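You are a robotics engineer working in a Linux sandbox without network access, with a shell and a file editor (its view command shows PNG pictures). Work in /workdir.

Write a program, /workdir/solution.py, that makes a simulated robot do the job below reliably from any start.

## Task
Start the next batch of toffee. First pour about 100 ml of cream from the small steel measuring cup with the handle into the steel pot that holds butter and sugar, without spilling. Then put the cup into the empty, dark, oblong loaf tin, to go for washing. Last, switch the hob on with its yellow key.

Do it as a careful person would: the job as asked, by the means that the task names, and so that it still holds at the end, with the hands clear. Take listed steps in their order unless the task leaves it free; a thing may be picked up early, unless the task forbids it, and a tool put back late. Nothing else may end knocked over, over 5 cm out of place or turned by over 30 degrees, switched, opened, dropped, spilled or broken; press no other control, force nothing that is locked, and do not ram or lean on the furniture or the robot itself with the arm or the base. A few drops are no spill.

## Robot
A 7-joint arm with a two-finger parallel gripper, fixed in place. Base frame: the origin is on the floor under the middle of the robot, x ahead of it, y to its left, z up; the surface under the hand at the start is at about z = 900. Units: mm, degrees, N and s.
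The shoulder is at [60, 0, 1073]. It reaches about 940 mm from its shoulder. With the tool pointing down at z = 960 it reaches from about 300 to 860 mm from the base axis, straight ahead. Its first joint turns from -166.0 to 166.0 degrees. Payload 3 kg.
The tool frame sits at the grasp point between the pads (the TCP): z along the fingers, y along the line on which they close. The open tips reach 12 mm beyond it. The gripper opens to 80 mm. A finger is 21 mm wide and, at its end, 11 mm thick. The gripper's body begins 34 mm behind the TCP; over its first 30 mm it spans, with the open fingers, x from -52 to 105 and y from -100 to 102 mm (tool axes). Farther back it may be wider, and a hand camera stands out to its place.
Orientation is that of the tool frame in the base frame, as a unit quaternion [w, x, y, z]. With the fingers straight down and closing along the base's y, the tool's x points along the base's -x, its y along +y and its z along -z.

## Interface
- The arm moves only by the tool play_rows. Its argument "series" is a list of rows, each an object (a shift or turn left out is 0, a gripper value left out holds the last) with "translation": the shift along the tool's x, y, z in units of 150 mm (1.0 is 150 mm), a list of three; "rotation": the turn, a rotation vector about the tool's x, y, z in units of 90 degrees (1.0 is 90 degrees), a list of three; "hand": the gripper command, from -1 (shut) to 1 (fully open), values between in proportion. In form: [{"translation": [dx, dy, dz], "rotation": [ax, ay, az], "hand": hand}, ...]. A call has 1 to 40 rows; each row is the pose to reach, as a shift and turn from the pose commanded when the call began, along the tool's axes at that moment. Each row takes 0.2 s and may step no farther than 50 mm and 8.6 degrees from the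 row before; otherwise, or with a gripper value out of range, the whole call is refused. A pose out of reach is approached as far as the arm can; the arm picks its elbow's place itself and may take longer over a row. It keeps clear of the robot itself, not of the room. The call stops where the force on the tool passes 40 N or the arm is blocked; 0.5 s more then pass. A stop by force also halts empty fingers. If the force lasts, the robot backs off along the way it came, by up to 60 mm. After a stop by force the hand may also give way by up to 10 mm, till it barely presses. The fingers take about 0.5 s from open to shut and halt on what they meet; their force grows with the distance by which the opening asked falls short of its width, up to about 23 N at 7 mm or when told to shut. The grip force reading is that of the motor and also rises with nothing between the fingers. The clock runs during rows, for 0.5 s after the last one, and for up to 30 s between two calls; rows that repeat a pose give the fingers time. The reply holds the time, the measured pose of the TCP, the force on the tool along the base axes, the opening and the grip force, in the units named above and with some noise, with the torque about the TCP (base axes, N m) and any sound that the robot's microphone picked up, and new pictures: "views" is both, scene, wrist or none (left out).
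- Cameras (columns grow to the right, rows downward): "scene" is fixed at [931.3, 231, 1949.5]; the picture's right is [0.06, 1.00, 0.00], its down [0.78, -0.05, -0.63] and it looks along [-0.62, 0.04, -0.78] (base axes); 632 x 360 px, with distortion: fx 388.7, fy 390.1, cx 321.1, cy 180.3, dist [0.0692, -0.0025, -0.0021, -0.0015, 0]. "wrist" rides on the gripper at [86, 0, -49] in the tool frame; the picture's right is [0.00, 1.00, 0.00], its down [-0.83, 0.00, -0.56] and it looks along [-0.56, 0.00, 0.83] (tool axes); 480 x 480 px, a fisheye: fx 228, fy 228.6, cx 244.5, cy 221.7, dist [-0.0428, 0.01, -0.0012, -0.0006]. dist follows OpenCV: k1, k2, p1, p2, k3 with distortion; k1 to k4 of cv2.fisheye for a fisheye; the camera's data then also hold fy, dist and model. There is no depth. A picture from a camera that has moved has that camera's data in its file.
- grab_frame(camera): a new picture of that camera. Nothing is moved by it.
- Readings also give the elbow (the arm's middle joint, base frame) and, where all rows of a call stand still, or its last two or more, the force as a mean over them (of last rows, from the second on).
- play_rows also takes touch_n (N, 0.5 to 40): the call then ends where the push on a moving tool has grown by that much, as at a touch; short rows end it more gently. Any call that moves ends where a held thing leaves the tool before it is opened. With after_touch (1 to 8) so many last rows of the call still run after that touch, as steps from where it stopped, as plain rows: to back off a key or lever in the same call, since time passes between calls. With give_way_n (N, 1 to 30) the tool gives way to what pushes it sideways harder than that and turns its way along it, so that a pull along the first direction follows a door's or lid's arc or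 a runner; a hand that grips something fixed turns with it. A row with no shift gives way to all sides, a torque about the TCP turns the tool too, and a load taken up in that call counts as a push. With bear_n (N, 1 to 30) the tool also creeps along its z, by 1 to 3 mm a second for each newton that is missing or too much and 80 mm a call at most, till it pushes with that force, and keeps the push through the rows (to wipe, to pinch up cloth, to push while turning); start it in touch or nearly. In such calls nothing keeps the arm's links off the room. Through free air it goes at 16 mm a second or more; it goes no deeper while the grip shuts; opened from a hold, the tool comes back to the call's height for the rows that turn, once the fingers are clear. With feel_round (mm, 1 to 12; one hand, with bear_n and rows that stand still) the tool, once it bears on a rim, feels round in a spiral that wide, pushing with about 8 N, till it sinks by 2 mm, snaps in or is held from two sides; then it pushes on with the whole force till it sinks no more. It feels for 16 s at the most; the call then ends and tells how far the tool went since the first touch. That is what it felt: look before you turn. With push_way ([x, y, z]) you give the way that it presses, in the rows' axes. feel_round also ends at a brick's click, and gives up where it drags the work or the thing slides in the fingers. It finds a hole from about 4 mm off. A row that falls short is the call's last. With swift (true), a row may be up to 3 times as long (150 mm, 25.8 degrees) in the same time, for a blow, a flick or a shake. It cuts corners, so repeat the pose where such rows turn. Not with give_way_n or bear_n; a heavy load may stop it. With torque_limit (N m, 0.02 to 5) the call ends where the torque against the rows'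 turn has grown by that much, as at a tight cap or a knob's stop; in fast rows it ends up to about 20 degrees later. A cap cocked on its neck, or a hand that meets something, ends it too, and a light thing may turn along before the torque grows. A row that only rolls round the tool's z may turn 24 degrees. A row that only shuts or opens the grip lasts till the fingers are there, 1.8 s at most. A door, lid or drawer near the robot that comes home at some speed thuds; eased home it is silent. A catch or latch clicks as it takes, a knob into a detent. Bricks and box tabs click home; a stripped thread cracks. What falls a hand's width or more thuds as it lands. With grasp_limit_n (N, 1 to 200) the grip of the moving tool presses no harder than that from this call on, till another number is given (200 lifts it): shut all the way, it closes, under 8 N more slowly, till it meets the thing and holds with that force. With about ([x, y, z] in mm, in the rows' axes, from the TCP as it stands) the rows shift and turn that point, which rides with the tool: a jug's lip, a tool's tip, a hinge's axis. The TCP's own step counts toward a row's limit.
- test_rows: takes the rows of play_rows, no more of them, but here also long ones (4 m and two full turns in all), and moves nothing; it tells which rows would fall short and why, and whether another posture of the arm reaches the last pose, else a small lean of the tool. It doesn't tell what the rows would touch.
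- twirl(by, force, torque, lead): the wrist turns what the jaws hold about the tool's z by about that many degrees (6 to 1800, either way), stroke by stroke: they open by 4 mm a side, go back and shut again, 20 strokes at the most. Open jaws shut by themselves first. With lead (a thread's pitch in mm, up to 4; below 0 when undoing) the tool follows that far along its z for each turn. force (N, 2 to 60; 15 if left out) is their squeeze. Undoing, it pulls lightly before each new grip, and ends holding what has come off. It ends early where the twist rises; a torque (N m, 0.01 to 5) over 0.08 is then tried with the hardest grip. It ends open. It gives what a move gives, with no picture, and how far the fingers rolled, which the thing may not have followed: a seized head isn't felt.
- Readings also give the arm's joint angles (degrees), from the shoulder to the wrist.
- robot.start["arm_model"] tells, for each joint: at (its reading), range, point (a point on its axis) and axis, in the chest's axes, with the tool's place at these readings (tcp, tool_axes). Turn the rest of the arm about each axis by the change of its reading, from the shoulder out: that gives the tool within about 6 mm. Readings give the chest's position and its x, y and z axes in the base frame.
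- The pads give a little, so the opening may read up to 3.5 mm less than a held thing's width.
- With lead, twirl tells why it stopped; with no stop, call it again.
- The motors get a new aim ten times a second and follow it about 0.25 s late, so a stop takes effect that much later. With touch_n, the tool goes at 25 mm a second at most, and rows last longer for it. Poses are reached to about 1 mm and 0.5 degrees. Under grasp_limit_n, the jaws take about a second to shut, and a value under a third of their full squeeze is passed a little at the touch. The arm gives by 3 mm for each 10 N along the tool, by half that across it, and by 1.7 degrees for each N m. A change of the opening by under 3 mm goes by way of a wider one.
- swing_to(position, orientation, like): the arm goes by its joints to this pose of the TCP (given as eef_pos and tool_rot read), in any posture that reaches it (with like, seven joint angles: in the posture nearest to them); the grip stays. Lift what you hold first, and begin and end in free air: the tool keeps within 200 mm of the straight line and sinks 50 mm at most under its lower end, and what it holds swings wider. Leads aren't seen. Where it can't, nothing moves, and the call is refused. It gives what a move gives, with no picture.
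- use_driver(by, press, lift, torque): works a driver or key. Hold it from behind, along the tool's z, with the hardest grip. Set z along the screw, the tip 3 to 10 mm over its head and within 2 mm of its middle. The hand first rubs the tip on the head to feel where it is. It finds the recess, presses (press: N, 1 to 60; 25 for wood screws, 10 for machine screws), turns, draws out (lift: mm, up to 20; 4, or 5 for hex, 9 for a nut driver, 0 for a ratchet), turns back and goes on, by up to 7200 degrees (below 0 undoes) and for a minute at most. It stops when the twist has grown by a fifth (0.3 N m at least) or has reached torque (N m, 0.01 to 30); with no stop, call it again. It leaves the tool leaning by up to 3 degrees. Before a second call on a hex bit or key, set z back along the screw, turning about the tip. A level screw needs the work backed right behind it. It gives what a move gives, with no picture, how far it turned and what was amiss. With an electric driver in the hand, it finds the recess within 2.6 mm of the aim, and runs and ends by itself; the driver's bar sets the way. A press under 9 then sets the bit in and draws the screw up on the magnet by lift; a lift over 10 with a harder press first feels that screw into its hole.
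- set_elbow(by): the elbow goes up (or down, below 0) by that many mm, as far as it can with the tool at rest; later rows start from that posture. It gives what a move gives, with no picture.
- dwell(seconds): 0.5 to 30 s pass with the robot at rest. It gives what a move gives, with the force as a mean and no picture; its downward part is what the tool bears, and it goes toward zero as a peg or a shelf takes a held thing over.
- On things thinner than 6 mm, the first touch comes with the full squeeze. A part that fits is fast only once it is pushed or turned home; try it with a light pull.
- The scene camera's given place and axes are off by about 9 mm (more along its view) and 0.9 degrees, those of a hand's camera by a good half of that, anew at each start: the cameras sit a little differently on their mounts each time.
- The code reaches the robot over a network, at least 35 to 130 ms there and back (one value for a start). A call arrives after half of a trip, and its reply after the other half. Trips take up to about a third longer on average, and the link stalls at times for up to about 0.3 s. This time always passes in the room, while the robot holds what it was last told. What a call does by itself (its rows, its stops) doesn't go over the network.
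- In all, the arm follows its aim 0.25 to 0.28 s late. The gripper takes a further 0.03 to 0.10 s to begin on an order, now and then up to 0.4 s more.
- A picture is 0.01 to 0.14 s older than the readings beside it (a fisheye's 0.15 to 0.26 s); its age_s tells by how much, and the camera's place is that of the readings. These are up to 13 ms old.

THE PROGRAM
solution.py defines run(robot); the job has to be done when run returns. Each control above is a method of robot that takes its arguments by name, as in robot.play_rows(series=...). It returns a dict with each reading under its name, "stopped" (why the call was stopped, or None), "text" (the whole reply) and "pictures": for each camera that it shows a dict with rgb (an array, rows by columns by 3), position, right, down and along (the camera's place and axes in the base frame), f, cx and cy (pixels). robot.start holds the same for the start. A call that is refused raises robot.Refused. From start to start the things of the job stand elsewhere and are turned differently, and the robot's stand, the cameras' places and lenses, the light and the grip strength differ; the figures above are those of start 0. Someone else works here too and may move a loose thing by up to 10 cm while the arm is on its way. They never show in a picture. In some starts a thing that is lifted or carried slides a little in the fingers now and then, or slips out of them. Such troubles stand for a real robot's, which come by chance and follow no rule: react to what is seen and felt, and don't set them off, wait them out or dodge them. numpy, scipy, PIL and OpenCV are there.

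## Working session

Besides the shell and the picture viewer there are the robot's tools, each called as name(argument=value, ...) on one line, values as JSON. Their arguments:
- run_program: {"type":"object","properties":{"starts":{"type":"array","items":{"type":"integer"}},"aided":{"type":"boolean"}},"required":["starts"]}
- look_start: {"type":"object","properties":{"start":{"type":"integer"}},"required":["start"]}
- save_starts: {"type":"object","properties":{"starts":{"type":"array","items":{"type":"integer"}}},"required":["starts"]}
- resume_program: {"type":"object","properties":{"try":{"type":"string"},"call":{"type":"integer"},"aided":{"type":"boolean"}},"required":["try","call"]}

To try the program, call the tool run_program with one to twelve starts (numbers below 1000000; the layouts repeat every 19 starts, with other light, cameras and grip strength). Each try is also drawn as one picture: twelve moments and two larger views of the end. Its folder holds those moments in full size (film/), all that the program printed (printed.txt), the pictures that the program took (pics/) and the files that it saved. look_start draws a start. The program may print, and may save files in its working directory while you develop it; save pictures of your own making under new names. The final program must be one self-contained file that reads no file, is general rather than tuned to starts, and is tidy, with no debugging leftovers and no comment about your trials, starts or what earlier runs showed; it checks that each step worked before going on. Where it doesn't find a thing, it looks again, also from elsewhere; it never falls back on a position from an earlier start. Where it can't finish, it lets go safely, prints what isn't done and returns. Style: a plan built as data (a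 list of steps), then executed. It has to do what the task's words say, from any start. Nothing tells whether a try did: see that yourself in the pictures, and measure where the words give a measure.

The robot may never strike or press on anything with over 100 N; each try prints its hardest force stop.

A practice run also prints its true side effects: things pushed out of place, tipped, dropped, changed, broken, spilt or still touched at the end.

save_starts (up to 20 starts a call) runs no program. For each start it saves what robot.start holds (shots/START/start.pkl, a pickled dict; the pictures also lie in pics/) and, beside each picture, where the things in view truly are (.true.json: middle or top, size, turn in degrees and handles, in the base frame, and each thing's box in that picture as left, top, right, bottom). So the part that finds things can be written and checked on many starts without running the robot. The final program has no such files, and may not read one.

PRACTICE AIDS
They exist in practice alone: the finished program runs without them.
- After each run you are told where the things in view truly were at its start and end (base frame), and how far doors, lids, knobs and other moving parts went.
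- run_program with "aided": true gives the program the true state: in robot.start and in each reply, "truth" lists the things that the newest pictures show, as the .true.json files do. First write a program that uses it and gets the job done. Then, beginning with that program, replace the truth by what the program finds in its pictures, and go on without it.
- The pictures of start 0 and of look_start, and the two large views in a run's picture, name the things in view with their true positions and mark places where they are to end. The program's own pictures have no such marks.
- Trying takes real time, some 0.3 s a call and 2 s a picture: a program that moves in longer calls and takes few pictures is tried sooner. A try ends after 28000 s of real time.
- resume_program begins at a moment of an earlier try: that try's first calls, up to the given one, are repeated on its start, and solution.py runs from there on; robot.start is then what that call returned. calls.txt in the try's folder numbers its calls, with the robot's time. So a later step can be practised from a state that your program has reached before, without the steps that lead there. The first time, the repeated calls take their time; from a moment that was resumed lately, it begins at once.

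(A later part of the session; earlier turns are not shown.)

```bash
cd /workdir && ls && cat dev/build.sh && wc -l src/*.py && cat src/p0_head.py src/p1_motion.py
```

```text
dev
pics
runs
shots
solution.py
src
start0
#!/bin/bash
cd /workdir
if [ "$1" = shadow ]; then cat src/p0_head.py src/p1_motion.py src/p3_vision.py src/p4_job.py dev/spy0.py dev/shadow.py > solution.py
else cat src/p0_head.py src/p1_motion.py src/p3_vision.py src/p4_job.py | grep -v "# DEV" > solution.py; fi
python3 -c "import ast;ast.parse(open('/workdir/solution.py').read())"; wc -l solution.py
   43 src/p0_head.py
  383 src/p1_motion.py
  335 src/p3_vision.py
  409 src/p4_job.py
 1170 total
"""Pours about 100 ml of cream into the pot, puts the cup into the loaf tin and switches the hob on.

Units are mm, degrees, N and s. Poses are 4 x 4 matrices in the base frame.
"""
import contextlib
import itertools

import cv2
import numpy as np
from scipy.optimize import least_squares
from scipy.spatial.transform import Rotation, Slerp

X, Y, Z = np.eye(3)

# Shapes of the things.
BENCH_Z = 900.0
CUP_RADIUS, CUP_HEIGHT, HANDLE_END = 39.3, 52.0, 126.0
TIN_OUTER, TIN_INNER, TIN_TAPER, TIN_HEIGHT = (125.0, 65.0), (118.0, 57.5), 9.5, 70.0
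TIN_FLOOR_Z, HOB_Z = 904.0, 964.5
KEY = (0.0, -104.6, 0.5)                # in the hob's frame, whose origin is the middle of the row of keys
POT_RADIUS, POT_Z = 122.0, 1116.0
POT_PLACE = (181.0, 0.0, POT_Z - HOB_Z)  # the middle of the cooking zone, at the height of the rim

# Motion.
ROW_TIME, MAX_ROWS, RAMP_ROWS = 0.2, 40, 3
FREE, LADEN, FINE, CREEP = (200.0, 40.0), (110.0, 28.0), (40.0, 10.0), (15.0, 5.0)      # mm/s and degrees/s
LEAST_CLEARANCE, GOOD_CLEARANCE = 2.5, 40.0
STRAIGHT_ELBOW = 38.0

# Grasping and pouring.
OPEN, GRASP_DEPTH, RUN_IN, HOVER = 80.0, 16.0, 30.0, 75.0
LEAST_HOLD = 2 * CUP_RADIUS - 12        # the opening below which the fingers are not round the bowl
OVER_RIM = 22.0                         # how far the cup and the hand stay above the pot
PORTION, LEAST_PORTION = 100.0, 82.0    # ml
WEIGH_TIME = 20.0
CUP_WEIGHT, CREAM_WEIGHT = 0.70, 0.0098     # N, and N for each ml
TILTS, HOLDS = (28, 36, 43, 52, 62, 71, 90), (126, 97, 77, 47, 24, 13, 0)   # ml that the cup keeps at a tilt

ATTEMPTS = 3

# Seeing.
BENCH_AREA = ((-140, 400), (150, 880))     # where the cup and the tin are looked for, in the hob's frame
EDGE_FLOOR = 2.5        # a change of brightness from one pixel to the next that is more than grain
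# ---------------------------------------------------------------- poses (4 x 4 matrices)

def shift(x=0.0, y=0.0, z=0.0):
    T = np.eye(4)
    T[:3, 3] = x, y, z
    return T


def turn(axis, degrees):
    T = np.eye(4)
    T[:3, :3] = Rotation.from_rotvec(np.asarray(axis, float) * np.radians(degrees)).as_matrix()
    return T


def flat(x, y, z, yaw):
    """A level frame at a point, turned about the vertical."""
    return shift(x, y, z) @ turn(Z, yaw)


def leaned(T, axis, degrees):
    """A pose turned on the spot about an axis of the base frame."""
    return shift(*T[:3, 3]) @ turn(axis, degrees) @ shift(*-T[:3, 3]) @ T


def apply(T, points):
    return np.asarray(points, float) @ T[:3, :3].T + T[:3, 3]


def heading(vector):
    return np.degrees(np.arctan2(vector[1], vector[0]))


def wrap(degrees, period=360.0):
    return (degrees + period / 2) % period - period / 2


def gap(A, B):
    """Distance and angle between two poses."""
    cosine = (np.trace(A[:3, :3].T @ B[:3, :3]) - 1) / 2
    return np.linalg.norm(A[:3, 3] - B[:3, 3]), np.degrees(np.arccos(np.clip(cosine, -1, 1)))


def tilt_of(T):
    return np.degrees(np.arccos(np.clip(T[2, 2], -1, 1)))


def leg_times(poses, speed):
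    return np.array([max(np.divide(gap(a, b), speed).max(), 1e-6) for a, b in zip(poses, poses[1:])])


def along(poses, shares, speed=(4.0, 1.0)):
    """Poses at the given shares (0 to 1) of the time it takes to run through a chain of poses."""
    knots = np.r_[0, np.cumsum(leg_times(poses, speed))]
    times = np.clip(shares, 0, 1) * knots[-1]
    poses = np.asarray(poses)
    result = np.tile(np.eye(4), (len(times), 1, 1))
    result[:, :3, :3] = Slerp(knots, Rotation.from_matrix(poses[:, :3, :3]))(times).as_matrix()
    for k in range(3):
        result[:, k, 3] = np.interp(times, knots, poses[:, k, 3])
    return result


DOWN = turn(Y, 180)     # fingers down, hand camera towards -x


def levelled(tool, held):
    """A tool pose turned on the spot until a cup held like this is level."""
    T = tool.copy()
    T[:3, :3] = Rotation.align_vectors([Z], [(tool @ held)[:3, 2]])[0].as_matrix() @ tool[:3, :3]
    return T


# ---------------------------------------------------------------- the robot's body and the room

def hand_spheres(opening):
    """Fingers, gripper body, cameras and flange as spheres (x, y, z, radius) in the tool frame."""
    spheres = [(x, y, -46, 12) for x in (-20, 0, 20) for y in range(-90, 91, 15)]
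    spheres += [(0, y, z, 32) for y in range(-72, 73, 24) for z in (-70, -95)]
    spheres += [(-38, y, z, 15) for y in (-10, 10) for z in (-52, -78)]
    spheres += [(88, 0, -55, 21), (60, 0, -78, 13), (40, 0, -95, 13)]
    spheres += [(0, 0, -130, 47), (-14, -62, -128, 27), (14, -62, -128, 27), (0, 0, -197, 50), (0, 0, -242, 50)]
    for side in (-1, 1):
        for x in (-5, 5):
            spheres += [(x, side * (opening / 2 + out), z, r) for out, z, r in ((5, 6, 6), (9, -8, 7), (19, -24, 8))]
    return np.array(spheres, float)


def cup_spheres():
    """The cup's outline as points (x, y, z, radius) in its own frame: rim's middle, x along the handle."""
    angles = np.radians(np.arange(0, 360, 22.5))
    rings = [(CUP_RADIUS * np.cos(a), CUP_RADIUS * np.sin(a), z, 0) for a in angles for z in (0, -CUP_HEIGHT)]
    return np.array(rings + [(x, 0, -2, 9) for x in (70, 95, HANDLE_END - 9)])


def carried(T, spheres):
    return np.c_[apply(T, spheres[:, :3]), spheres[:, 3]]


class Kinematics:
    """The arm's joints, for many postures at once."""

    def __init__(self, start):
        model = start["arm_model"]
        chest = np.eye(4)
        chest[:3, :3], chest[:3, 3] = np.transpose(start["chest axes"]), start["chest position"]
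        self.at = np.array(model["at"])
        self.low, self.high = np.transpose(model["range"])
        self.points = apply(chest, model["point"])
        self.axes = np.array(model["axis"]) @ chest[:3, :3].T
        self.axes /= np.linalg.norm(self.axes, axis=1, keepdims=True)
        self.cross = np.array([np.cross(np.eye(3), axis) for axis in self.axes])
        self.tool = shift(*model["tcp"])
        self.tool[:3, :3] = Rotation.from_matrix(np.transpose(model["tool_axes"])).as_matrix()
        self.tool = chest @ self.tool
        self.shoulder = self.points[0]

    def forward(self, q):
        """Tool poses, and a point on each joint's axis with that axis."""
        T = np.tile(np.eye(4), (len(q), 1, 1))
        points, axes = np.empty((2, len(q), 7, 3))
        for j, angle in enumerate(np.radians(q - self.at).T[:, :, None, None]):
            points[:, j] = T[:, :3, :3] @ self.points[j] + T[:, :3, 3]
            axes[:, j] = T[:, :3, :3] @ self.axes[j]
            R = np.eye(3) + np.sin(angle) * self.cross[j] + (1 - np.cos(angle)) * (self.cross[j] @ self.cross[j])
            T[:, :3, 3] = points[:, j]
            T[:, :3, :3] = T[:, :3, :3] @ R
            T[:, :3, 3] -= T[:, :3, :3] @ self.points[j]
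        return T @ self.tool, points, axes

    def solve(self, q, targets, rounds=4):
        """The postures that reach the targets with the least joint motion, and how far they miss."""
        low = np.maximum(self.low, [-999, -999, -999, STRAIGHT_ELBOW, -999, -999, -999])
        for step in range(rounds + 1):
            T, points, axes = self.forward(q)
            twist = Rotation.from_matrix(targets[:, :3, :3] @ T[:, :3, :3].transpose(0, 2, 1)).as_rotvec()
            error = np.c_[targets[:, :3, 3] - T[:, :3, 3], 200 * twist]
            if step == rounds:
                return q, np.linalg.norm(error, axis=1)
            J = np.concatenate([np.cross(axes, T[:, None, :3, 3] - points), 200 * axes], 2)
            for _ in range(2):
                change = (J @ np.linalg.solve(J.transpose(0, 2, 1) @ J + 30 * np.eye(6), error[..., None]))[..., 0]
                J = J * ~(((q <= low) & (change < 0)) | ((q >= self.high) & (change > 0)))[..., None]
            change = np.degrees(change)
            q = np.clip(q + change / np.maximum(1, abs(change).max(1, keepdims=True) / 15), low, self.high)

    def follow(self, q, paths):
        """Postures and misses along paths (path, step, 4, 4) that all begin at the posture q."""
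        postures, misses = [], []
        q = np.tile(q, (len(paths), 1))
        for targets in paths.transpose(1, 0, 2, 3):
            q, miss = self.solve(q, targets)
            postures.append(q)
            misses.append(miss)
        return np.stack(postures, 1), np.stack(misses, 1)

    def spheres(self, q, hand):
        """Middles and radii of the spheres that cover the arm and what is given for the hand."""
        T, points, axes = self.forward(q)
        forearm = np.array([(260, 0, 58), (215, 0, 58), (170, 45, 50), (120, 80, 38), (70, 90, 38), (0, 72, 55),
                            (0, -8, 52)], float)
        middles = [points[:, None, 5] - forearm[:, :1] * axes[:, None, 4] + forearm[:, 1:2] * axes[:, None, 5],
                   points[:, None, 3] + np.array([[-55], [55]]) * axes[:, None, 3],
                   hand[:, :3] @ T[:, :3, :3].transpose(0, 2, 1) + T[:, None, :3, 3]]
        return np.concatenate(middles, 1), np.r_[forearm[:, 2], 62, 62, hand[:, 3]]

    def in_reach(self, T):
        """Whether the wrist can lie within the stretched arm's length for a tool pose."""
        towards = self.shoulder - apply(T, (0, 0, -207))
        axial = towards @ T[:3, 2]
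        return np.hypot(np.linalg.norm(towards - axial * T[:3, 2]) - 88, axial) < 714


def corner_distance(a, b):
    """Signed distance to the region where both signed distances, at right angles, are negative."""
    return np.hypot(np.maximum(a, 0), np.maximum(b, 0)) + np.minimum(np.maximum(a, b), 0)


def block(frame, xs, ys, zs, rounding=0.0):
    """Distance function of an upright block in a level frame; rounding takes off its upright edges."""
    back = np.linalg.inv(frame)
    middle, half = np.mean([xs, ys, zs], 1), np.ptp([xs, ys, zs], axis=1) / 2

    def distance(points):
        p = abs(apply(back, points) - middle) - half
        return corner_distance(corner_distance(p[..., 0] + rounding, p[..., 1] + rounding) - rounding, p[..., 2])
    return distance


def column(frame, x, y, radius, zs):
    return block(frame, (x - radius, x + radius), (y - radius, y + radius), zs, radius)


def tin_walls(tin):
    """Distance function of the loaf tin's tapering walls."""
    back = np.linalg.inv(tin)

    def distance(points):
        p = apply(back, points)
        x, y, taper = abs(p[..., 0]), abs(p[..., 1]), np.clip(-p[..., 2] / TIN_HEIGHT, 0, 1) * TIN_TAPER
        outside = corner_distance(x - TIN_OUTER[0], y - TIN_OUTER[1])
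        inside = np.minimum(TIN_INNER[0] - x, TIN_INNER[1] - y) - taper
        return corner_distance(np.maximum(outside, inside), p[..., 2])
    return distance


def cup_body():
    """The bowl, a little slimmer than it is, and the handle, in the cup's frame."""
    return [column(np.eye(4), 0, 0, CUP_RADIUS - 5, (-CUP_HEIGHT, 0)),
            block(np.eye(4), (0, HANDLE_END), (-10, 10), (-4, 0))]


def pot_walls(pot):
    """The pot and its handles, which lie along x."""
    return [column(pot, 0, 0, POT_RADIUS + 1, (-200, 0)), block(pot, (-186, 186), (-56, 56), (-18, 2), 25)]


def furniture(hob):
    """What stands fixed round the hob, in the hob's frame: x to the back of the bench, y to its left."""
    level = hob @ shift(z=-hob[2, 3])
    return [block(level, (-135, 600), (-2000, 2000), (0, BENCH_Z)),             # bench
            block(level, (-38, 332), (-148, 148), (0, HOB_Z)),                  # hob
            column(level, 301, 388, 13, (0, 1700)),                             # post of the shelves
            block(level, (280, 700), (-2000, 408), (1280, 2000)),               # shelves
            block(level, (-25, 260), (-430, -210), (0, 980)),                   # scale
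            block(level, (125, 400), (825, 1400), (0, 1000))]                   # filled tins


def clearance(obstacles, middles, radii):
    return (np.min([distance(middles) for distance in obstacles], 0) - radii).min(-1)


# ---------------------------------------------------------------- moving

class Trouble(Exception):
    """A step did not work."""


class NoWay(Trouble):
    """The arm cannot get to any of the poses that would do."""


class Hopeless(Trouble):
    """Trying again would not help."""


class Dropped(Trouble):
    """What the fingers held has left them."""


class Arm:
    """Runs chains of tool poses on the robot and finds ways that keep clear of obstacles."""

    def __init__(self, robot):
        self.robot = robot
        self.kinematics = Kinematics(robot.start)
        self.reading = robot.start
        self.aim = self.pose

    @property
    def pose(self):
        w, x, y, z = self.reading["tool_rot"]
        T = shift(*self.reading["eef_pos"])
        T[:3, :3] = Rotation.from_quat([x, y, z, w]).as_matrix()
        return T

    @property
    def joints(self):
        return np.array(self.reading["joint angles"])

    @property
    def opening(self):
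        return self.reading["opening"]

    def play(self, poses, opening=None, **options):
        """One call, a row for each pose. Returns why it was stopped, or None."""
        rows = []
        for step in np.linalg.inv(self.aim) @ np.asarray(poses):
            rows.append({"translation": (step[:3, 3] / 150).tolist(),
                         "rotation": (Rotation.from_matrix(step[:3, :3]).as_rotvec(degrees=True) / 90).tolist()})
            if opening is not None:
                rows[-1]["hand"] = opening / 40 - 1
        self.reading = self.robot.play_rows(series=rows, **options)
        stopped = self.reading["stopped"]
        distance, angle = gap(poses[-1], self.pose)
        if not stopped and (distance > 12 or angle > 4):
            stopped = "the arm fell short"
        self.aim = self.pose if stopped else poses[-1]
        if stopped and "left the tool" in stopped:
            raise Dropped("the cup slipped out of the fingers")
        return stopped

    def glide(self, poses, speed, **options):
        """Runs through poses with a soft start and stop. Returns why it was stopped, or None."""
        chain = [self.aim, *poses]
        count = int(np.ceil(leg_times(chain, speed).sum() / ROW_TIME)) + RAMP_ROWS
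        calls = int(np.ceil(count / (MAX_ROWS - RAMP_ROWS - 1)))
        count = int(np.ceil((count - RAMP_ROWS) / calls)) + RAMP_ROWS
        pace = np.minimum(np.minimum(np.arange(1, count + 1), np.arange(count, 0, -1)), RAMP_ROWS + 1)
        for call in range(calls):
            rows = along(chain, (call + np.cumsum(pace) / pace.sum()) / calls, speed)
            stopped = self.play([*rows, rows[-1]], **options)
            if stopped:
                return stopped
        return None

    def move(self, poses, speed, **options):
        stopped = self.glide(poses, speed, **options)
        if stopped:
            raise Trouble(stopped)

    def grip(self, opening):
        self.play([self.aim] * 4, opening)

    def rest(self, seconds):
        """Stands still and returns the mean weight that the tool bears."""
        self.reading = self.robot.dwell(seconds=seconds)
        return -self.reading["mean force"][2]

    def routes(self, goal):
        """Ways to a goal, each as legs: up, across (turning either way round, straight or bowed inwards), down."""
        start = self.aim
        (x0, y0, z0), (x1, y1, z1) = start[:3, 3], goal[:3, 3]
        x, y, z, w = Rotation.from_matrix(goal[:3, :3] @ start[:3, :3].T).as_quat()
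        yaw = wrap(2 * np.degrees(np.arctan2(z, w)))
        inwards = self.kinematics.shoulder[:2] - [(x0 + x1) / 2, (y0 + y1) / 2]
        top = max(z0, z1)
        heights = {(z0, z1), (top, top), (z0, z0) if z0 > z1 else (z0, top), (max(top, 1200), max(top, 1200))}
        for swing in [yaw] + [yaw - np.sign(yaw) * 360] * bool(abs(yaw) > 25):
            halfway = along([turn(Z, swing / 2) @ start, turn(Z, -swing / 2) @ goal], [0.5])[0]
            for h0, h1 in heights:
                for bow in (0, 0.25):
                    middle = halfway.copy()
                    middle[:3, 3] = *(np.array([x0 + x1, y0 + y1]) / 2 + bow * inwards), max(h0, h1)
                    if not bow:
                        middle[2, 3] = (h0 + h1) / 2
                    yield [[shift(z=h0 - z0) @ start], [middle, shift(z=h1 - z1) @ goal], [goal]]

    def rate(self, options, obstacles, hand, way_only):
        """Of options (cost, poses, label), the cheapest that the arm can get to and run through: cost, label, legs."""
        trials, paths = [], []
        for cost, poses, label in options:
            work = along([poses[0], *poses], np.linspace(0, 1, 12)[1:])
            for legs in self.routes(poses[0]):
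                chain = [self.aim] + [pose for leg in legs for pose in leg]
                trials.append((cost + leg_times(chain, (100, 30)).sum(), label, legs))
                paths.append(np.concatenate([along(chain, np.linspace(0, 1, 40)), work]))
        q, miss = self.kinematics.follow(self.joints, np.array(paths))
        slack = np.minimum(q - self.kinematics.low, self.kinematics.high - q).min(2)
        strain = (3 * np.clip(1 - slack / 12, 0, 1).mean(1) + 6 * np.clip(1 - slack[:, 39:] / 12, 0, 1).max(1)
                  + abs(q[:, 39:, 2]).max(1) / 20 + np.clip(abs(np.diff(q, axis=1)).max((1, 2)) - 15, 0, None) / 2)
        costs = np.array([trial[0] for trial in trials]) + strain
        best = (np.inf, None, None)
        for k in np.argsort(costs):
            if costs[k] < best[0] and miss[k].max() < 2.5:
                middles, radii = self.kinematics.spheres(q[k], hand)
                free = clearance(obstacles, middles, radii)
                free[:40] = np.minimum(free[:40], clearance([way_only], middles[:40], radii))
                tight = np.clip(1 - free / GOOD_CLEARANCE, 0, None) ** 2
                cost = costs[k] + 3 * tight[1:39].sum() + 25 * tight[40:].max() + 3 * max(0, 6 - free[1:].min()) ** 2
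                if free[1:].min() > min(LEAST_CLEARANCE, free[0] - 1) and cost < best[0]:
                    best = (cost, *trials[k][1:])
                    self.rated = getattr(self, 'rated', {}); self.rated[cost] = (q[k], free)  # DEV
        return best

    def travel(self, options, obstacles, hand, speed, way_only):
        """Goes to the first pose of the best of options (cost, poses, label) and returns its label.

        The obstacle way_only counts on the way to that pose alone.
        """
        options = sorted((option for option in options if all(map(self.kinematics.in_reach, option[1]))),
                         key=lambda option: option[0])
        best = (np.inf, None, None)
        for first in range(0, len(options), 8):
            if options[first][0] + 15 < best[0]:
                rated = self.rate(options[first:first + 8], obstacles, hand, way_only)
                best = min(best, rated, key=lambda choice: choice[0])
        if best[2] is None:
            raise NoWay("the arm finds no clear way")
        self.forecast = self.rated[best[0]]  # DEV
        for leg in best[2]:
            if max(gap(self.aim, leg[-1])) > 0.2:
                self.move(leg, speed)
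        return best[1]
```

```bash
cd /workdir && cat src/p3_vision.py
```

```text
# ---------------------------------------------------------------- seeing

def nudge(values):
    """A pose from a shift and a rotation vector."""
    return shift(*values[:3]) @ turn(values[3:], 1)


def line(corners, step, light=0):
    """Edge points (x, y, direction, light) along a polygon; light is 1 if it is lighter on the right, -1 if darker."""
    rows = []
    for a, b in zip(np.array(corners, float), np.array(corners[1:], float)):
        count = max(1, round(np.linalg.norm(b - a) / step))
        rows += [(*a + (b - a) * (k + 0.5) / count, heading(b - a), light) for k in range(count)]
    return np.array(rows)


def frame(xs, ys, step, light=0, corner=2.0):
    """Edge points round a rectangle, without its corners; light is 1 if it is lighter outside."""
    (x0, x1), (y0, y1), c = xs, ys, corner
    sides = [((x0 + c, y0), (x1 - c, y0)), ((x1, y0 + c), (x1, y1 - c)),
             ((x1 - c, y1), (x0 + c, y1)), ((x0, y1 - c), (x0, y0 + c))]
    return np.concatenate([line(side, step, light) for side in sides])


def ring(radius, count):
    angles = np.linspace(0, 360, count, endpoint=False)
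    return np.c_[radius * np.cos(np.radians(angles)), radius * np.sin(np.radians(angles)), angles + 90, 0 * angles]


def tinted(points, light, warm):
    """Spots (x, y, light, warm) that together count this much for being light and for being yellowish."""
    return np.c_[points[:, :2], np.tile([light, warm], (len(points), 1)) / len(points)]


def area(xs, ys):
    return np.array(list(itertools.product(np.linspace(*xs, 7), np.linspace(*ys, 7))))


class Shape:
    """The looks of a thing in the level plane of its top: edges and tinted spots."""

    def __init__(self, edges, tints=(), cell=2.0, turns=(0,), enough=0.0):
        self.edges, self.tints = np.concatenate(edges), np.concatenate([np.empty((0, 4)), *tints])
        self.cell, self.turns = cell, turns         # the grain of a search, in mm, and the turns that it tries
        self.enough = enough                        # the score from which a search has found the thing
        self.points = np.c_[self.edges[:, :2], np.zeros(len(self.edges))]
        angles = np.radians(self.edges[:, 2])
        self.tangents = np.c_[np.cos(angles), np.sin(angles), 0 * angles]
        self.round = np.ptp(np.hypot(*self.edges[:, :2].T)) < 1
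        self.half = int(np.hypot(*np.r_[self.edges, self.tints][:, :2].T).max() / cell) + 4

    def template(self, yaw):
        """What a top view's features are weighted with, for the thing turned by yaw."""
        double = np.radians(2 * (self.edges[:, 2] + yaw + 90))
        edges = np.c_[self.edges[:, :2], np.c_[np.cos(double), np.sin(double), 0 * double, 0 * double] / len(double)]
        spots = np.r_[edges, np.insert(self.tints, [2, 2], 0, axis=1)]
        cells = np.rint(spots[:, :2] @ turn(Z, yaw)[:2, :2].T / self.cell).astype(int) + self.half
        template = np.zeros((2 * self.half + 1, 2 * self.half + 1, 4), np.float32)
        np.add.at(template, (cells[:, 1], cells[:, 0]), spots[:, 2:])
        return cv2.GaussianBlur(template, (0, 0), 0.6)


DISPLAY = ((-14.0, 13.3), (21.7, 56.7))
HOB = Shape([frame((-27, 31.5), (-132, 131), 9, 1), frame((-12.5, 12.5), (-118.3, -91.4), 4, -1),
             frame(*DISPLAY, 4, -1), line([(43.5, -128), (43.5, 127)], 12, -1),
             line([(48, -132), (110, -132)], 9, 1), line([(110, 131), (48, 131)], 9, 1)],
            [tinted(area((-9, 9), (-114, -95)), 0.1, 0.4), tinted(area((-20, 25), (-80, 15)), -0.3, -0.4),
             tinted(area((-10, 10), (25, 53)), 0.1, 0), tinted(area((35, 40), (-125, 125)), 0.1, 0)],
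            cell=3.0, turns=range(-88, 89, 4), enough=2.1)
POT = Shape([ring(POT_RADIUS, 120)], [tinted(area((-70, 70), (-70, 70)), 0, 0.3), tinted(ring(150, 40), 0, -0.3)],
            cell=3.0, enough=1.15)
POT_WIRE = np.concatenate([line([(132, 42 + d), (160 + d / 2, 42 + d), (175 + d, 22 + d / 2), (180 + d, 0)], 4)
                           for d in (-4, 4)])
TIN = Shape([frame((-125, 125), (-65, 65), 7, 0, 15), frame((-118, 118), (-57.5, 57.5), 7, 0, 9)],
            [tinted(area((-105, 105), (-45, 45)), -0.1, -0.4)], cell=2.5, turns=range(0, 180, 3), enough=1.25)
BOWL = Shape([ring(40, 64)], [tinted(area((-20, 20), (-20, 20)), 0.1, 0.3), tinted(ring(54, 40), -0.1, -0.3)],
             enough=1.4)
HANDLE_SIDE = line([(47, 8.3), (85, 8.6), (116, 10), (124, 6), (HANDLE_END, 0)], 4)
BEYOND_HANDLE = line([(138, 9), (170, 9)], 4)
HEADINGS = np.arange(0.0, 360.0, 2.0)


def held_cup_shape():
    """The cup as the hand camera, which lies towards x, sees it in the fingers: rim, foot and both sides."""
    rim, foot, sides = ring(39.2, 72), ring(36.5, 72)[np.r_[-10:11]], ring(38.3, 360)[[64, -64] * 10]
    shape = Shape([rim, foot, sides])
    shape.points[len(rim):, 2] = np.r_[[-51] * len(foot), np.linspace(-14, -44, len(sides))]
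    shape.tangents[-len(sides):] = Z
    return shape


HELD_CUP = held_cup_shape()


class View:
    """A picture with its camera. The mount corrects the camera's given pose; blockers are spheres in the way."""

    def __init__(self, picture, mount, blockers):
        self.rgb = cv2.GaussianBlur(picture["rgb"].astype(np.float32), (0, 0), 0.6)
        self.given = shift(*picture["position"])
        self.given[:3, :3] = Rotation.from_matrix(np.transpose([picture[k] for k in ("right", "down", "along")])).as_matrix()
        self.focal, self.middle = np.array([picture["f"], picture["fy"]]), np.array([picture["cx"], picture["cy"]])
        self.dist, self.fisheye = picture["dist"], picture["model"] == "fisheye"
        self.mount, self.blockers = mount, blockers

    def project(self, points, mount=None):
        x, y, z = np.moveaxis(apply(np.linalg.inv(self.given @ nudge(self.mount if mount is None else mount)), points), -1, 0)
        if self.fisheye:
            radius = np.hypot(x, y) + 1e-9
            angle = np.arctan2(radius, z)
            scale = angle * np.polyval([*self.dist[3::-1], 1], angle ** 2) / radius
            return np.stack([x * scale, y * scale], -1) * self.focal + self.middle
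        k1, k2, p1, p2, k3 = self.dist
        x, y = np.clip([x, y] / np.maximum(z, 1), -1.5, 1.5)
        square = x * x + y * y
        scale = np.polyval([k3, k2, k1, 1], square) + 2 * (p1 * y + p2 * x)
        return np.stack([x * scale + p2 * square, y * scale + p1 * square], -1) * self.focal + self.middle

    def sees(self, points):
        """Which points lie in the picture and are not hidden by the hand or what it holds."""
        pixels = self.project(points)
        seen = ((pixels > 3) & (pixels < np.subtract(self.rgb.shape[1::-1], 4))).all(-1)
        if self.fisheye:
            seen &= np.linalg.norm(pixels - self.middle, axis=-1) < len(self.rgb) / 2
        place = apply(self.given, self.mount[:3])
        rays = points - place
        rays /= np.linalg.norm(rays, axis=-1, keepdims=True)
        for *middle, radius in self.blockers:
            towards = middle - place
            seen &= rays @ towards < np.sqrt(max(towards @ towards - radius ** 2, 0))
        return seen

    def colours(self, pixels):
        return cv2.remap(self.rgb, pixels.astype(np.float32), None, cv2.INTER_LINEAR, borderMode=cv2.BORDER_REPLICATE)

    def from_above(self, pose, xs, ys, cell):
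        """The picture laid out on the plane of a pose, with a row for each y, and where it is not hidden."""
        x, y = np.meshgrid(*[low + cell * (np.arange(2 * int((high - low) / cell)) - 0.5) / 2 for low, high in (xs, ys)])
        points = apply(pose, np.stack([x, y, 0 * x], -1))
        colours = cv2.resize(self.colours(self.project(points)), None, fx=0.5, fy=0.5, interpolation=cv2.INTER_AREA)
        return colours, self.sees(points[::2, ::2])

    def features(self, pose, xs, ys, cell):
        """For each cell of a top view: the run of an edge (as a doubled angle), lightness and yellowness."""
        colours, seen = self.from_above(pose, xs, ys, cell)
        if not seen.any():
            return np.zeros((*seen.shape, 4), np.float32)
        light = colours.mean(2)
        warm = (colours[..., 0] + colours[..., 1] - 2 * colours[..., 2]) / (2 * light + 20)
        gx, gy = (cv2.Sobel(colours, cv2.CV_32F, *order, scale=1 / 8) for order in ((1, 0), (0, 1)))
        xx, yy, xy = (gx * gx).mean(2), (gy * gy).mean(2), (gx * gy).mean(2)
        power = xx + yy + EDGE_FLOOR ** 2
        features = np.dstack([(xx - yy) / power, 2 * xy / power,
                              np.tanh(2.5 * np.log((light + 10) / (cv2.blur(light, (61, 61)) + 10))),
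                              np.clip((warm - np.median(warm[seen])) / 0.1, 0, 1)])
        return (features * seen[..., None]).astype(np.float32)

    def edges(self, shape, pose, reach):
        """The picture's edges near those of a shape, within reach pixels: which points, their pixels and normals."""
        points = apply(pose, shape.points)
        pixels = self.project(points)
        tangents = self.project(apply(pose, shape.points + shape.tangents)) - pixels
        tangents /= np.linalg.norm(tangents, axis=1, keepdims=True)
        normals = tangents[:, ::-1] * (-1, 1)
        offsets = np.arange(-reach - 1.5, reach + 1.6, 0.5)
        across = pixels[:, None] + offsets[:, None] * normals[:, None]
        profiles = np.mean([self.colours(across + k * tangents[:, None]) for k in (-1.2, 0, 1.2)], 0)
        slopes = profiles[:, 2:] - profiles[:, :-2]
        light = shape.edges[:, 3:]
        slopes = np.where(light, light * slopes.mean(2), np.sqrt((slopes ** 2).mean(2)))
        before, peak, after, offsets = slopes[:, :-2], slopes[:, 1:-1], slopes[:, 2:], offsets[2:-2]
        strength = np.where((peak >= before) & (peak > after) & (peak > EDGE_FLOOR), peak, 0)
        pick = np.arange(len(pixels)), (np.sqrt(strength) * np.exp(-(offsets / reach) ** 2 / 2)).argmax(1)
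        bend = np.minimum(before[pick] - 2 * peak[pick] + after[pick], -1e-6)
        found = pixels + (offsets[pick[1]] + np.clip((before - after)[pick] / bend, -1, 1) / 4)[:, None] * normals
        good = (strength[pick] > 0) & self.sees(points)
        return good, found[good], normals[good], strength[pick][good]

    def support(self, shape, pose, faint=0.0):
        """The share of a shape's visible edges that the picture bears out; edges as weak as faint count half."""
        good, found, _, strength = self.edges(shape, pose, 1.5)
        close = np.linalg.norm(found - self.project(apply(pose, shape.points[good])), axis=1) < 1
        count = (strength / (strength + faint))[close].sum()
        return count / max(self.sees(apply(pose, shape.points)).sum(), 0.4 * len(good))


def fit(shape, pose, sightings, play, mount_play=(0,) * 6, reaches=(4, 2.5, 1.5)):
    """Fits a shape's pose, and the camera's mount, to sightings (view, rough pose).

    play and mount_play tell how far each of six values may be off. Returns the pose and the mount.
    """
    spread = np.r_[play, mount_play].astype(float)
    free, mount = spread > 0, sightings[0][0].mount
    values = np.r_[np.zeros(6), mount]

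    def unpack(x):
        values[free] = x
        return pose @ nudge(values[:6]), values[6:].copy()

    def errors(x):
        T, trial = unpack(x)
        misses = [((view.project(apply(T, shape.points[good]), trial) - found) * normals).sum(1)
                  for view, good, found, normals, _ in matches]
        return np.r_[np.arcsinh(np.concatenate(misses) / 0.5) / 2, x / spread[free]]

    for reach in reaches:
        matches = [(view, *view.edges(shape, rough, reach)) for view, rough in sightings]
        T, mount[:] = unpack(least_squares(errors, values[free], x_scale=spread[free], max_nfev=25).x)
        sightings = [(view, T) for view, _ in sightings]
    return T


def search(shape, view, place, xs, ys, turns=None, count=4):
    """The best score and pose of a shape on the plane of place, with its middle in the ranges xs and ys."""
    margin = shape.half * shape.cell
    features = view.features(place, np.add(xs, (-margin, margin)), np.add(ys, (-margin, margin)), shape.cell)
    turns = shape.turns if turns is None else turns
    scores = np.array([cv2.matchTemplate(features, shape.template(yaw), cv2.TM_CCORR) for yaw in turns])
    best, results = scores.max(0), []
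    for _ in range(count):
        row, col = np.unravel_index(best.argmax(), best.shape)
        rough = place @ flat(xs[0] + col * shape.cell, ys[0] + row * shape.cell, 0, turns[scores[:, row, col].argmax()])
        pose = fit(shape, rough, [(view, rough)], (5, 5, 0, 0, 0, 0 if shape.round else 3))
        results.append((best[row, col] + view.support(shape, pose), pose))
        cv2.circle(best, (int(col), int(row)), 8, -1, -1)
    search.last = sorted(r[0] for r in results)  # DEV
    return max(results, key=lambda result: result[0])


def find(shape, view, place, xs, ys, turns=None):
    """The pose of a shape, or None if the picture does not show it well enough."""
    score, pose = search(shape, view, place, xs, ys, turns)
    return pose if score >= shape.enough else None


def spokes(view, middle, outlines):
    """How well the picture bears out each of the outlines, and its mirror image, at each of the HEADINGS."""
    cell, reach = 1.5, 200
    features = view.features(middle, (-reach, reach), (-reach, reach), cell)

    def agreement(edges):
        spots = (edges[:, 0] + 1j * edges[:, 1]) * np.exp(1j * np.radians(HEADINGS[:, None]))
        cells = ((np.dstack([spots.real, spots.imag]) + reach) / cell).astype(np.float32)
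        runs = cv2.remap(features, cells, None, cv2.INTER_LINEAR)
        double = np.radians(2 * (edges[:, 2] + HEADINGS[:, None] + 90))
        return (runs[..., 0] * np.cos(double) + runs[..., 1] * np.sin(double)).mean(1)

    return np.array([[agreement(edges * (1, side, side, 1)) for side in (1, -1)] for edges in outlines])


class Eyes:
    """Finds the things in the pictures, and learns how the hand camera sits on its mount."""

    def __init__(self, robot):
        self.robot = robot
        self.mount = np.zeros(6)

    def view(self, picture, tool, opening, held=None):
        hand = hand_spheres(opening)
        blockers = hand[(hand[:, 0] < 30) & (hand[:, 2] > -50)]
        if held is not None:
            bowl = [(x, y, z, 21) for x, y in ring(23, 10)[:, :2] for z in (-12, -26, -40)]
            blockers = np.r_[blockers, carried(held, np.array(bowl + [(x, 0, -2, 10) for x in range(48, 121, 8)]))]
        return View(picture, self.mount, carried(tool, blockers))

    def scene(self):
        return View(self.robot.grab_frame(camera="scene")["pictures"]["scene"], np.zeros(6), [])

    def hob(self, view):
        return find(HOB, view, shift(z=HOB_Z), (100, 900), (-700, 700))

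    def calibrate(self, views, hob):
        """The hob's pose that suits all the views, with the camera's mount corrected to match."""
        sightings = [(view, find(HOB, view, hob, (-60, 60), (-60, 60), range(-8, 9, 2))) for view in views]
        if any(pose is None for _, pose in sightings):
            return None
        return fit(HOB, hob, sightings, (30, 30, 0, 0, 0, 5), (6, 6, 6, 0.6, 0.6, 0.6))

    def pot(self, views, hob):
        """The pot's rim in the last view, turned to its two handles as all the views show them."""
        rim = find(POT, views[-1], hob @ shift(*POT_PLACE), (-110, 110), (-110, 110))
        if rim is None:
            return None
        votes = sum(spokes(view, rim @ shift(z=-7), [POT_WIRE]).sum((0, 1)) for view in views)
        return rim @ turn(Z, HEADINGS[votes.reshape(2, -1).sum(0).argmax()])

    def tin(self, views, hob):
        return find(TIN, views[-1], hob @ shift(z=BENCH_Z + TIN_HEIGHT - HOB_Z), *BENCH_AREA)

    def bowl(self, views, hob):
        return find(BOWL, views[-1], hob @ shift(z=BENCH_Z + CUP_HEIGHT - HOB_Z), *BENCH_AREA)

    def cup(self, views, hob):
        """The bowl in the last view, turned to its handle, if the views that show it there leave no doubt."""
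        bowl, votes = self.bowl(views, hob), np.zeros(len(HEADINGS))
        if bowl is None:
            return None
        for view in views:
            seen = find(BOWL, view, bowl, (-16, 16), (-16, 16))
            if seen is not None and gap(seen, bowl)[0] < 8:
                sides, beyond = spokes(view, seen, [HANDLE_SIDE, BEYOND_HANDLE])
                votes += np.clip((sides.mean(0) + sides.min(0) - beyond.mean(0).clip(0)) / 2 - 0.2, 0, None)
        best = HEADINGS[votes.argmax()]
        return bowl @ turn(Z, best) if votes.max() > votes[abs(wrap(HEADINGS - best)) > 20].max() + 0.35 else None

    def again(self, shape, view, pose, leeway):
        """A thing's pose, refined, if the best match round its last place is still within leeway of it."""
        turns = None if shape.round else range(-30, 31, 3)
        score, seen = search(shape, view, pose, (-105, 105), (-105, 105), turns)
        return seen if score > 0.6 * shape.enough and max(gap(seen, pose)) < leeway else None

    def cup_in_tin(self, view, tin):
        return find(BOWL, view, tin @ shift(z=TIN_FLOOR_Z + CUP_HEIGHT - tin[2, 3]), (-90, 90), (-30, 30)) is not None

    def held_cup(self, view, tool, held):
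        """The cup's pose in the tool frame, which changes as it slides down the pads and tips between them."""
        facing = turn(Z, heading(held[0, :3]))
        last, fits = tool @ held @ facing, []
        for sink, pitch in itertools.product((0, 5, 11), (0, -6, 6, -13, 13)):
            rough = tool @ shift(z=sink) @ turn(Y, pitch) @ held @ facing
            pose = fit(HELD_CUP, rough, [(view, rough)], (4, 1, 4, 3, 6, 0), reaches=(10, 5, 3, 1.5))
            fits.append((view.support(HELD_CUP, pose, faint=8) - 0.003 * sum(gap(last, pose)), pose))
        score, pose = max(fits, key=lambda result: result[0])
        self.last = score  # DEV
        return np.linalg.inv(tool) @ pose @ facing.T if score > 0.2 else held

    def display_changed(self, before, after, hob):
        """Whether the figure on the hob's display differs between two views."""
        (x0, x1), (y0, y1) = DISPLAY
        old, new = (view.from_above(hob, (x0 + margin, x1 - margin), (y0 + margin, y1 - margin), 0.5)[0].mean(2)
                    for view, margin in ((before, 3), (after, 1)))
        self.last = cv2.matchTemplate(new, old, cv2.TM_CCOEFF_NORMED).max()  # DEV
        return cv2.matchTemplate(new, old, cv2.TM_CCOEFF_NORMED).max() < 0.9
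```

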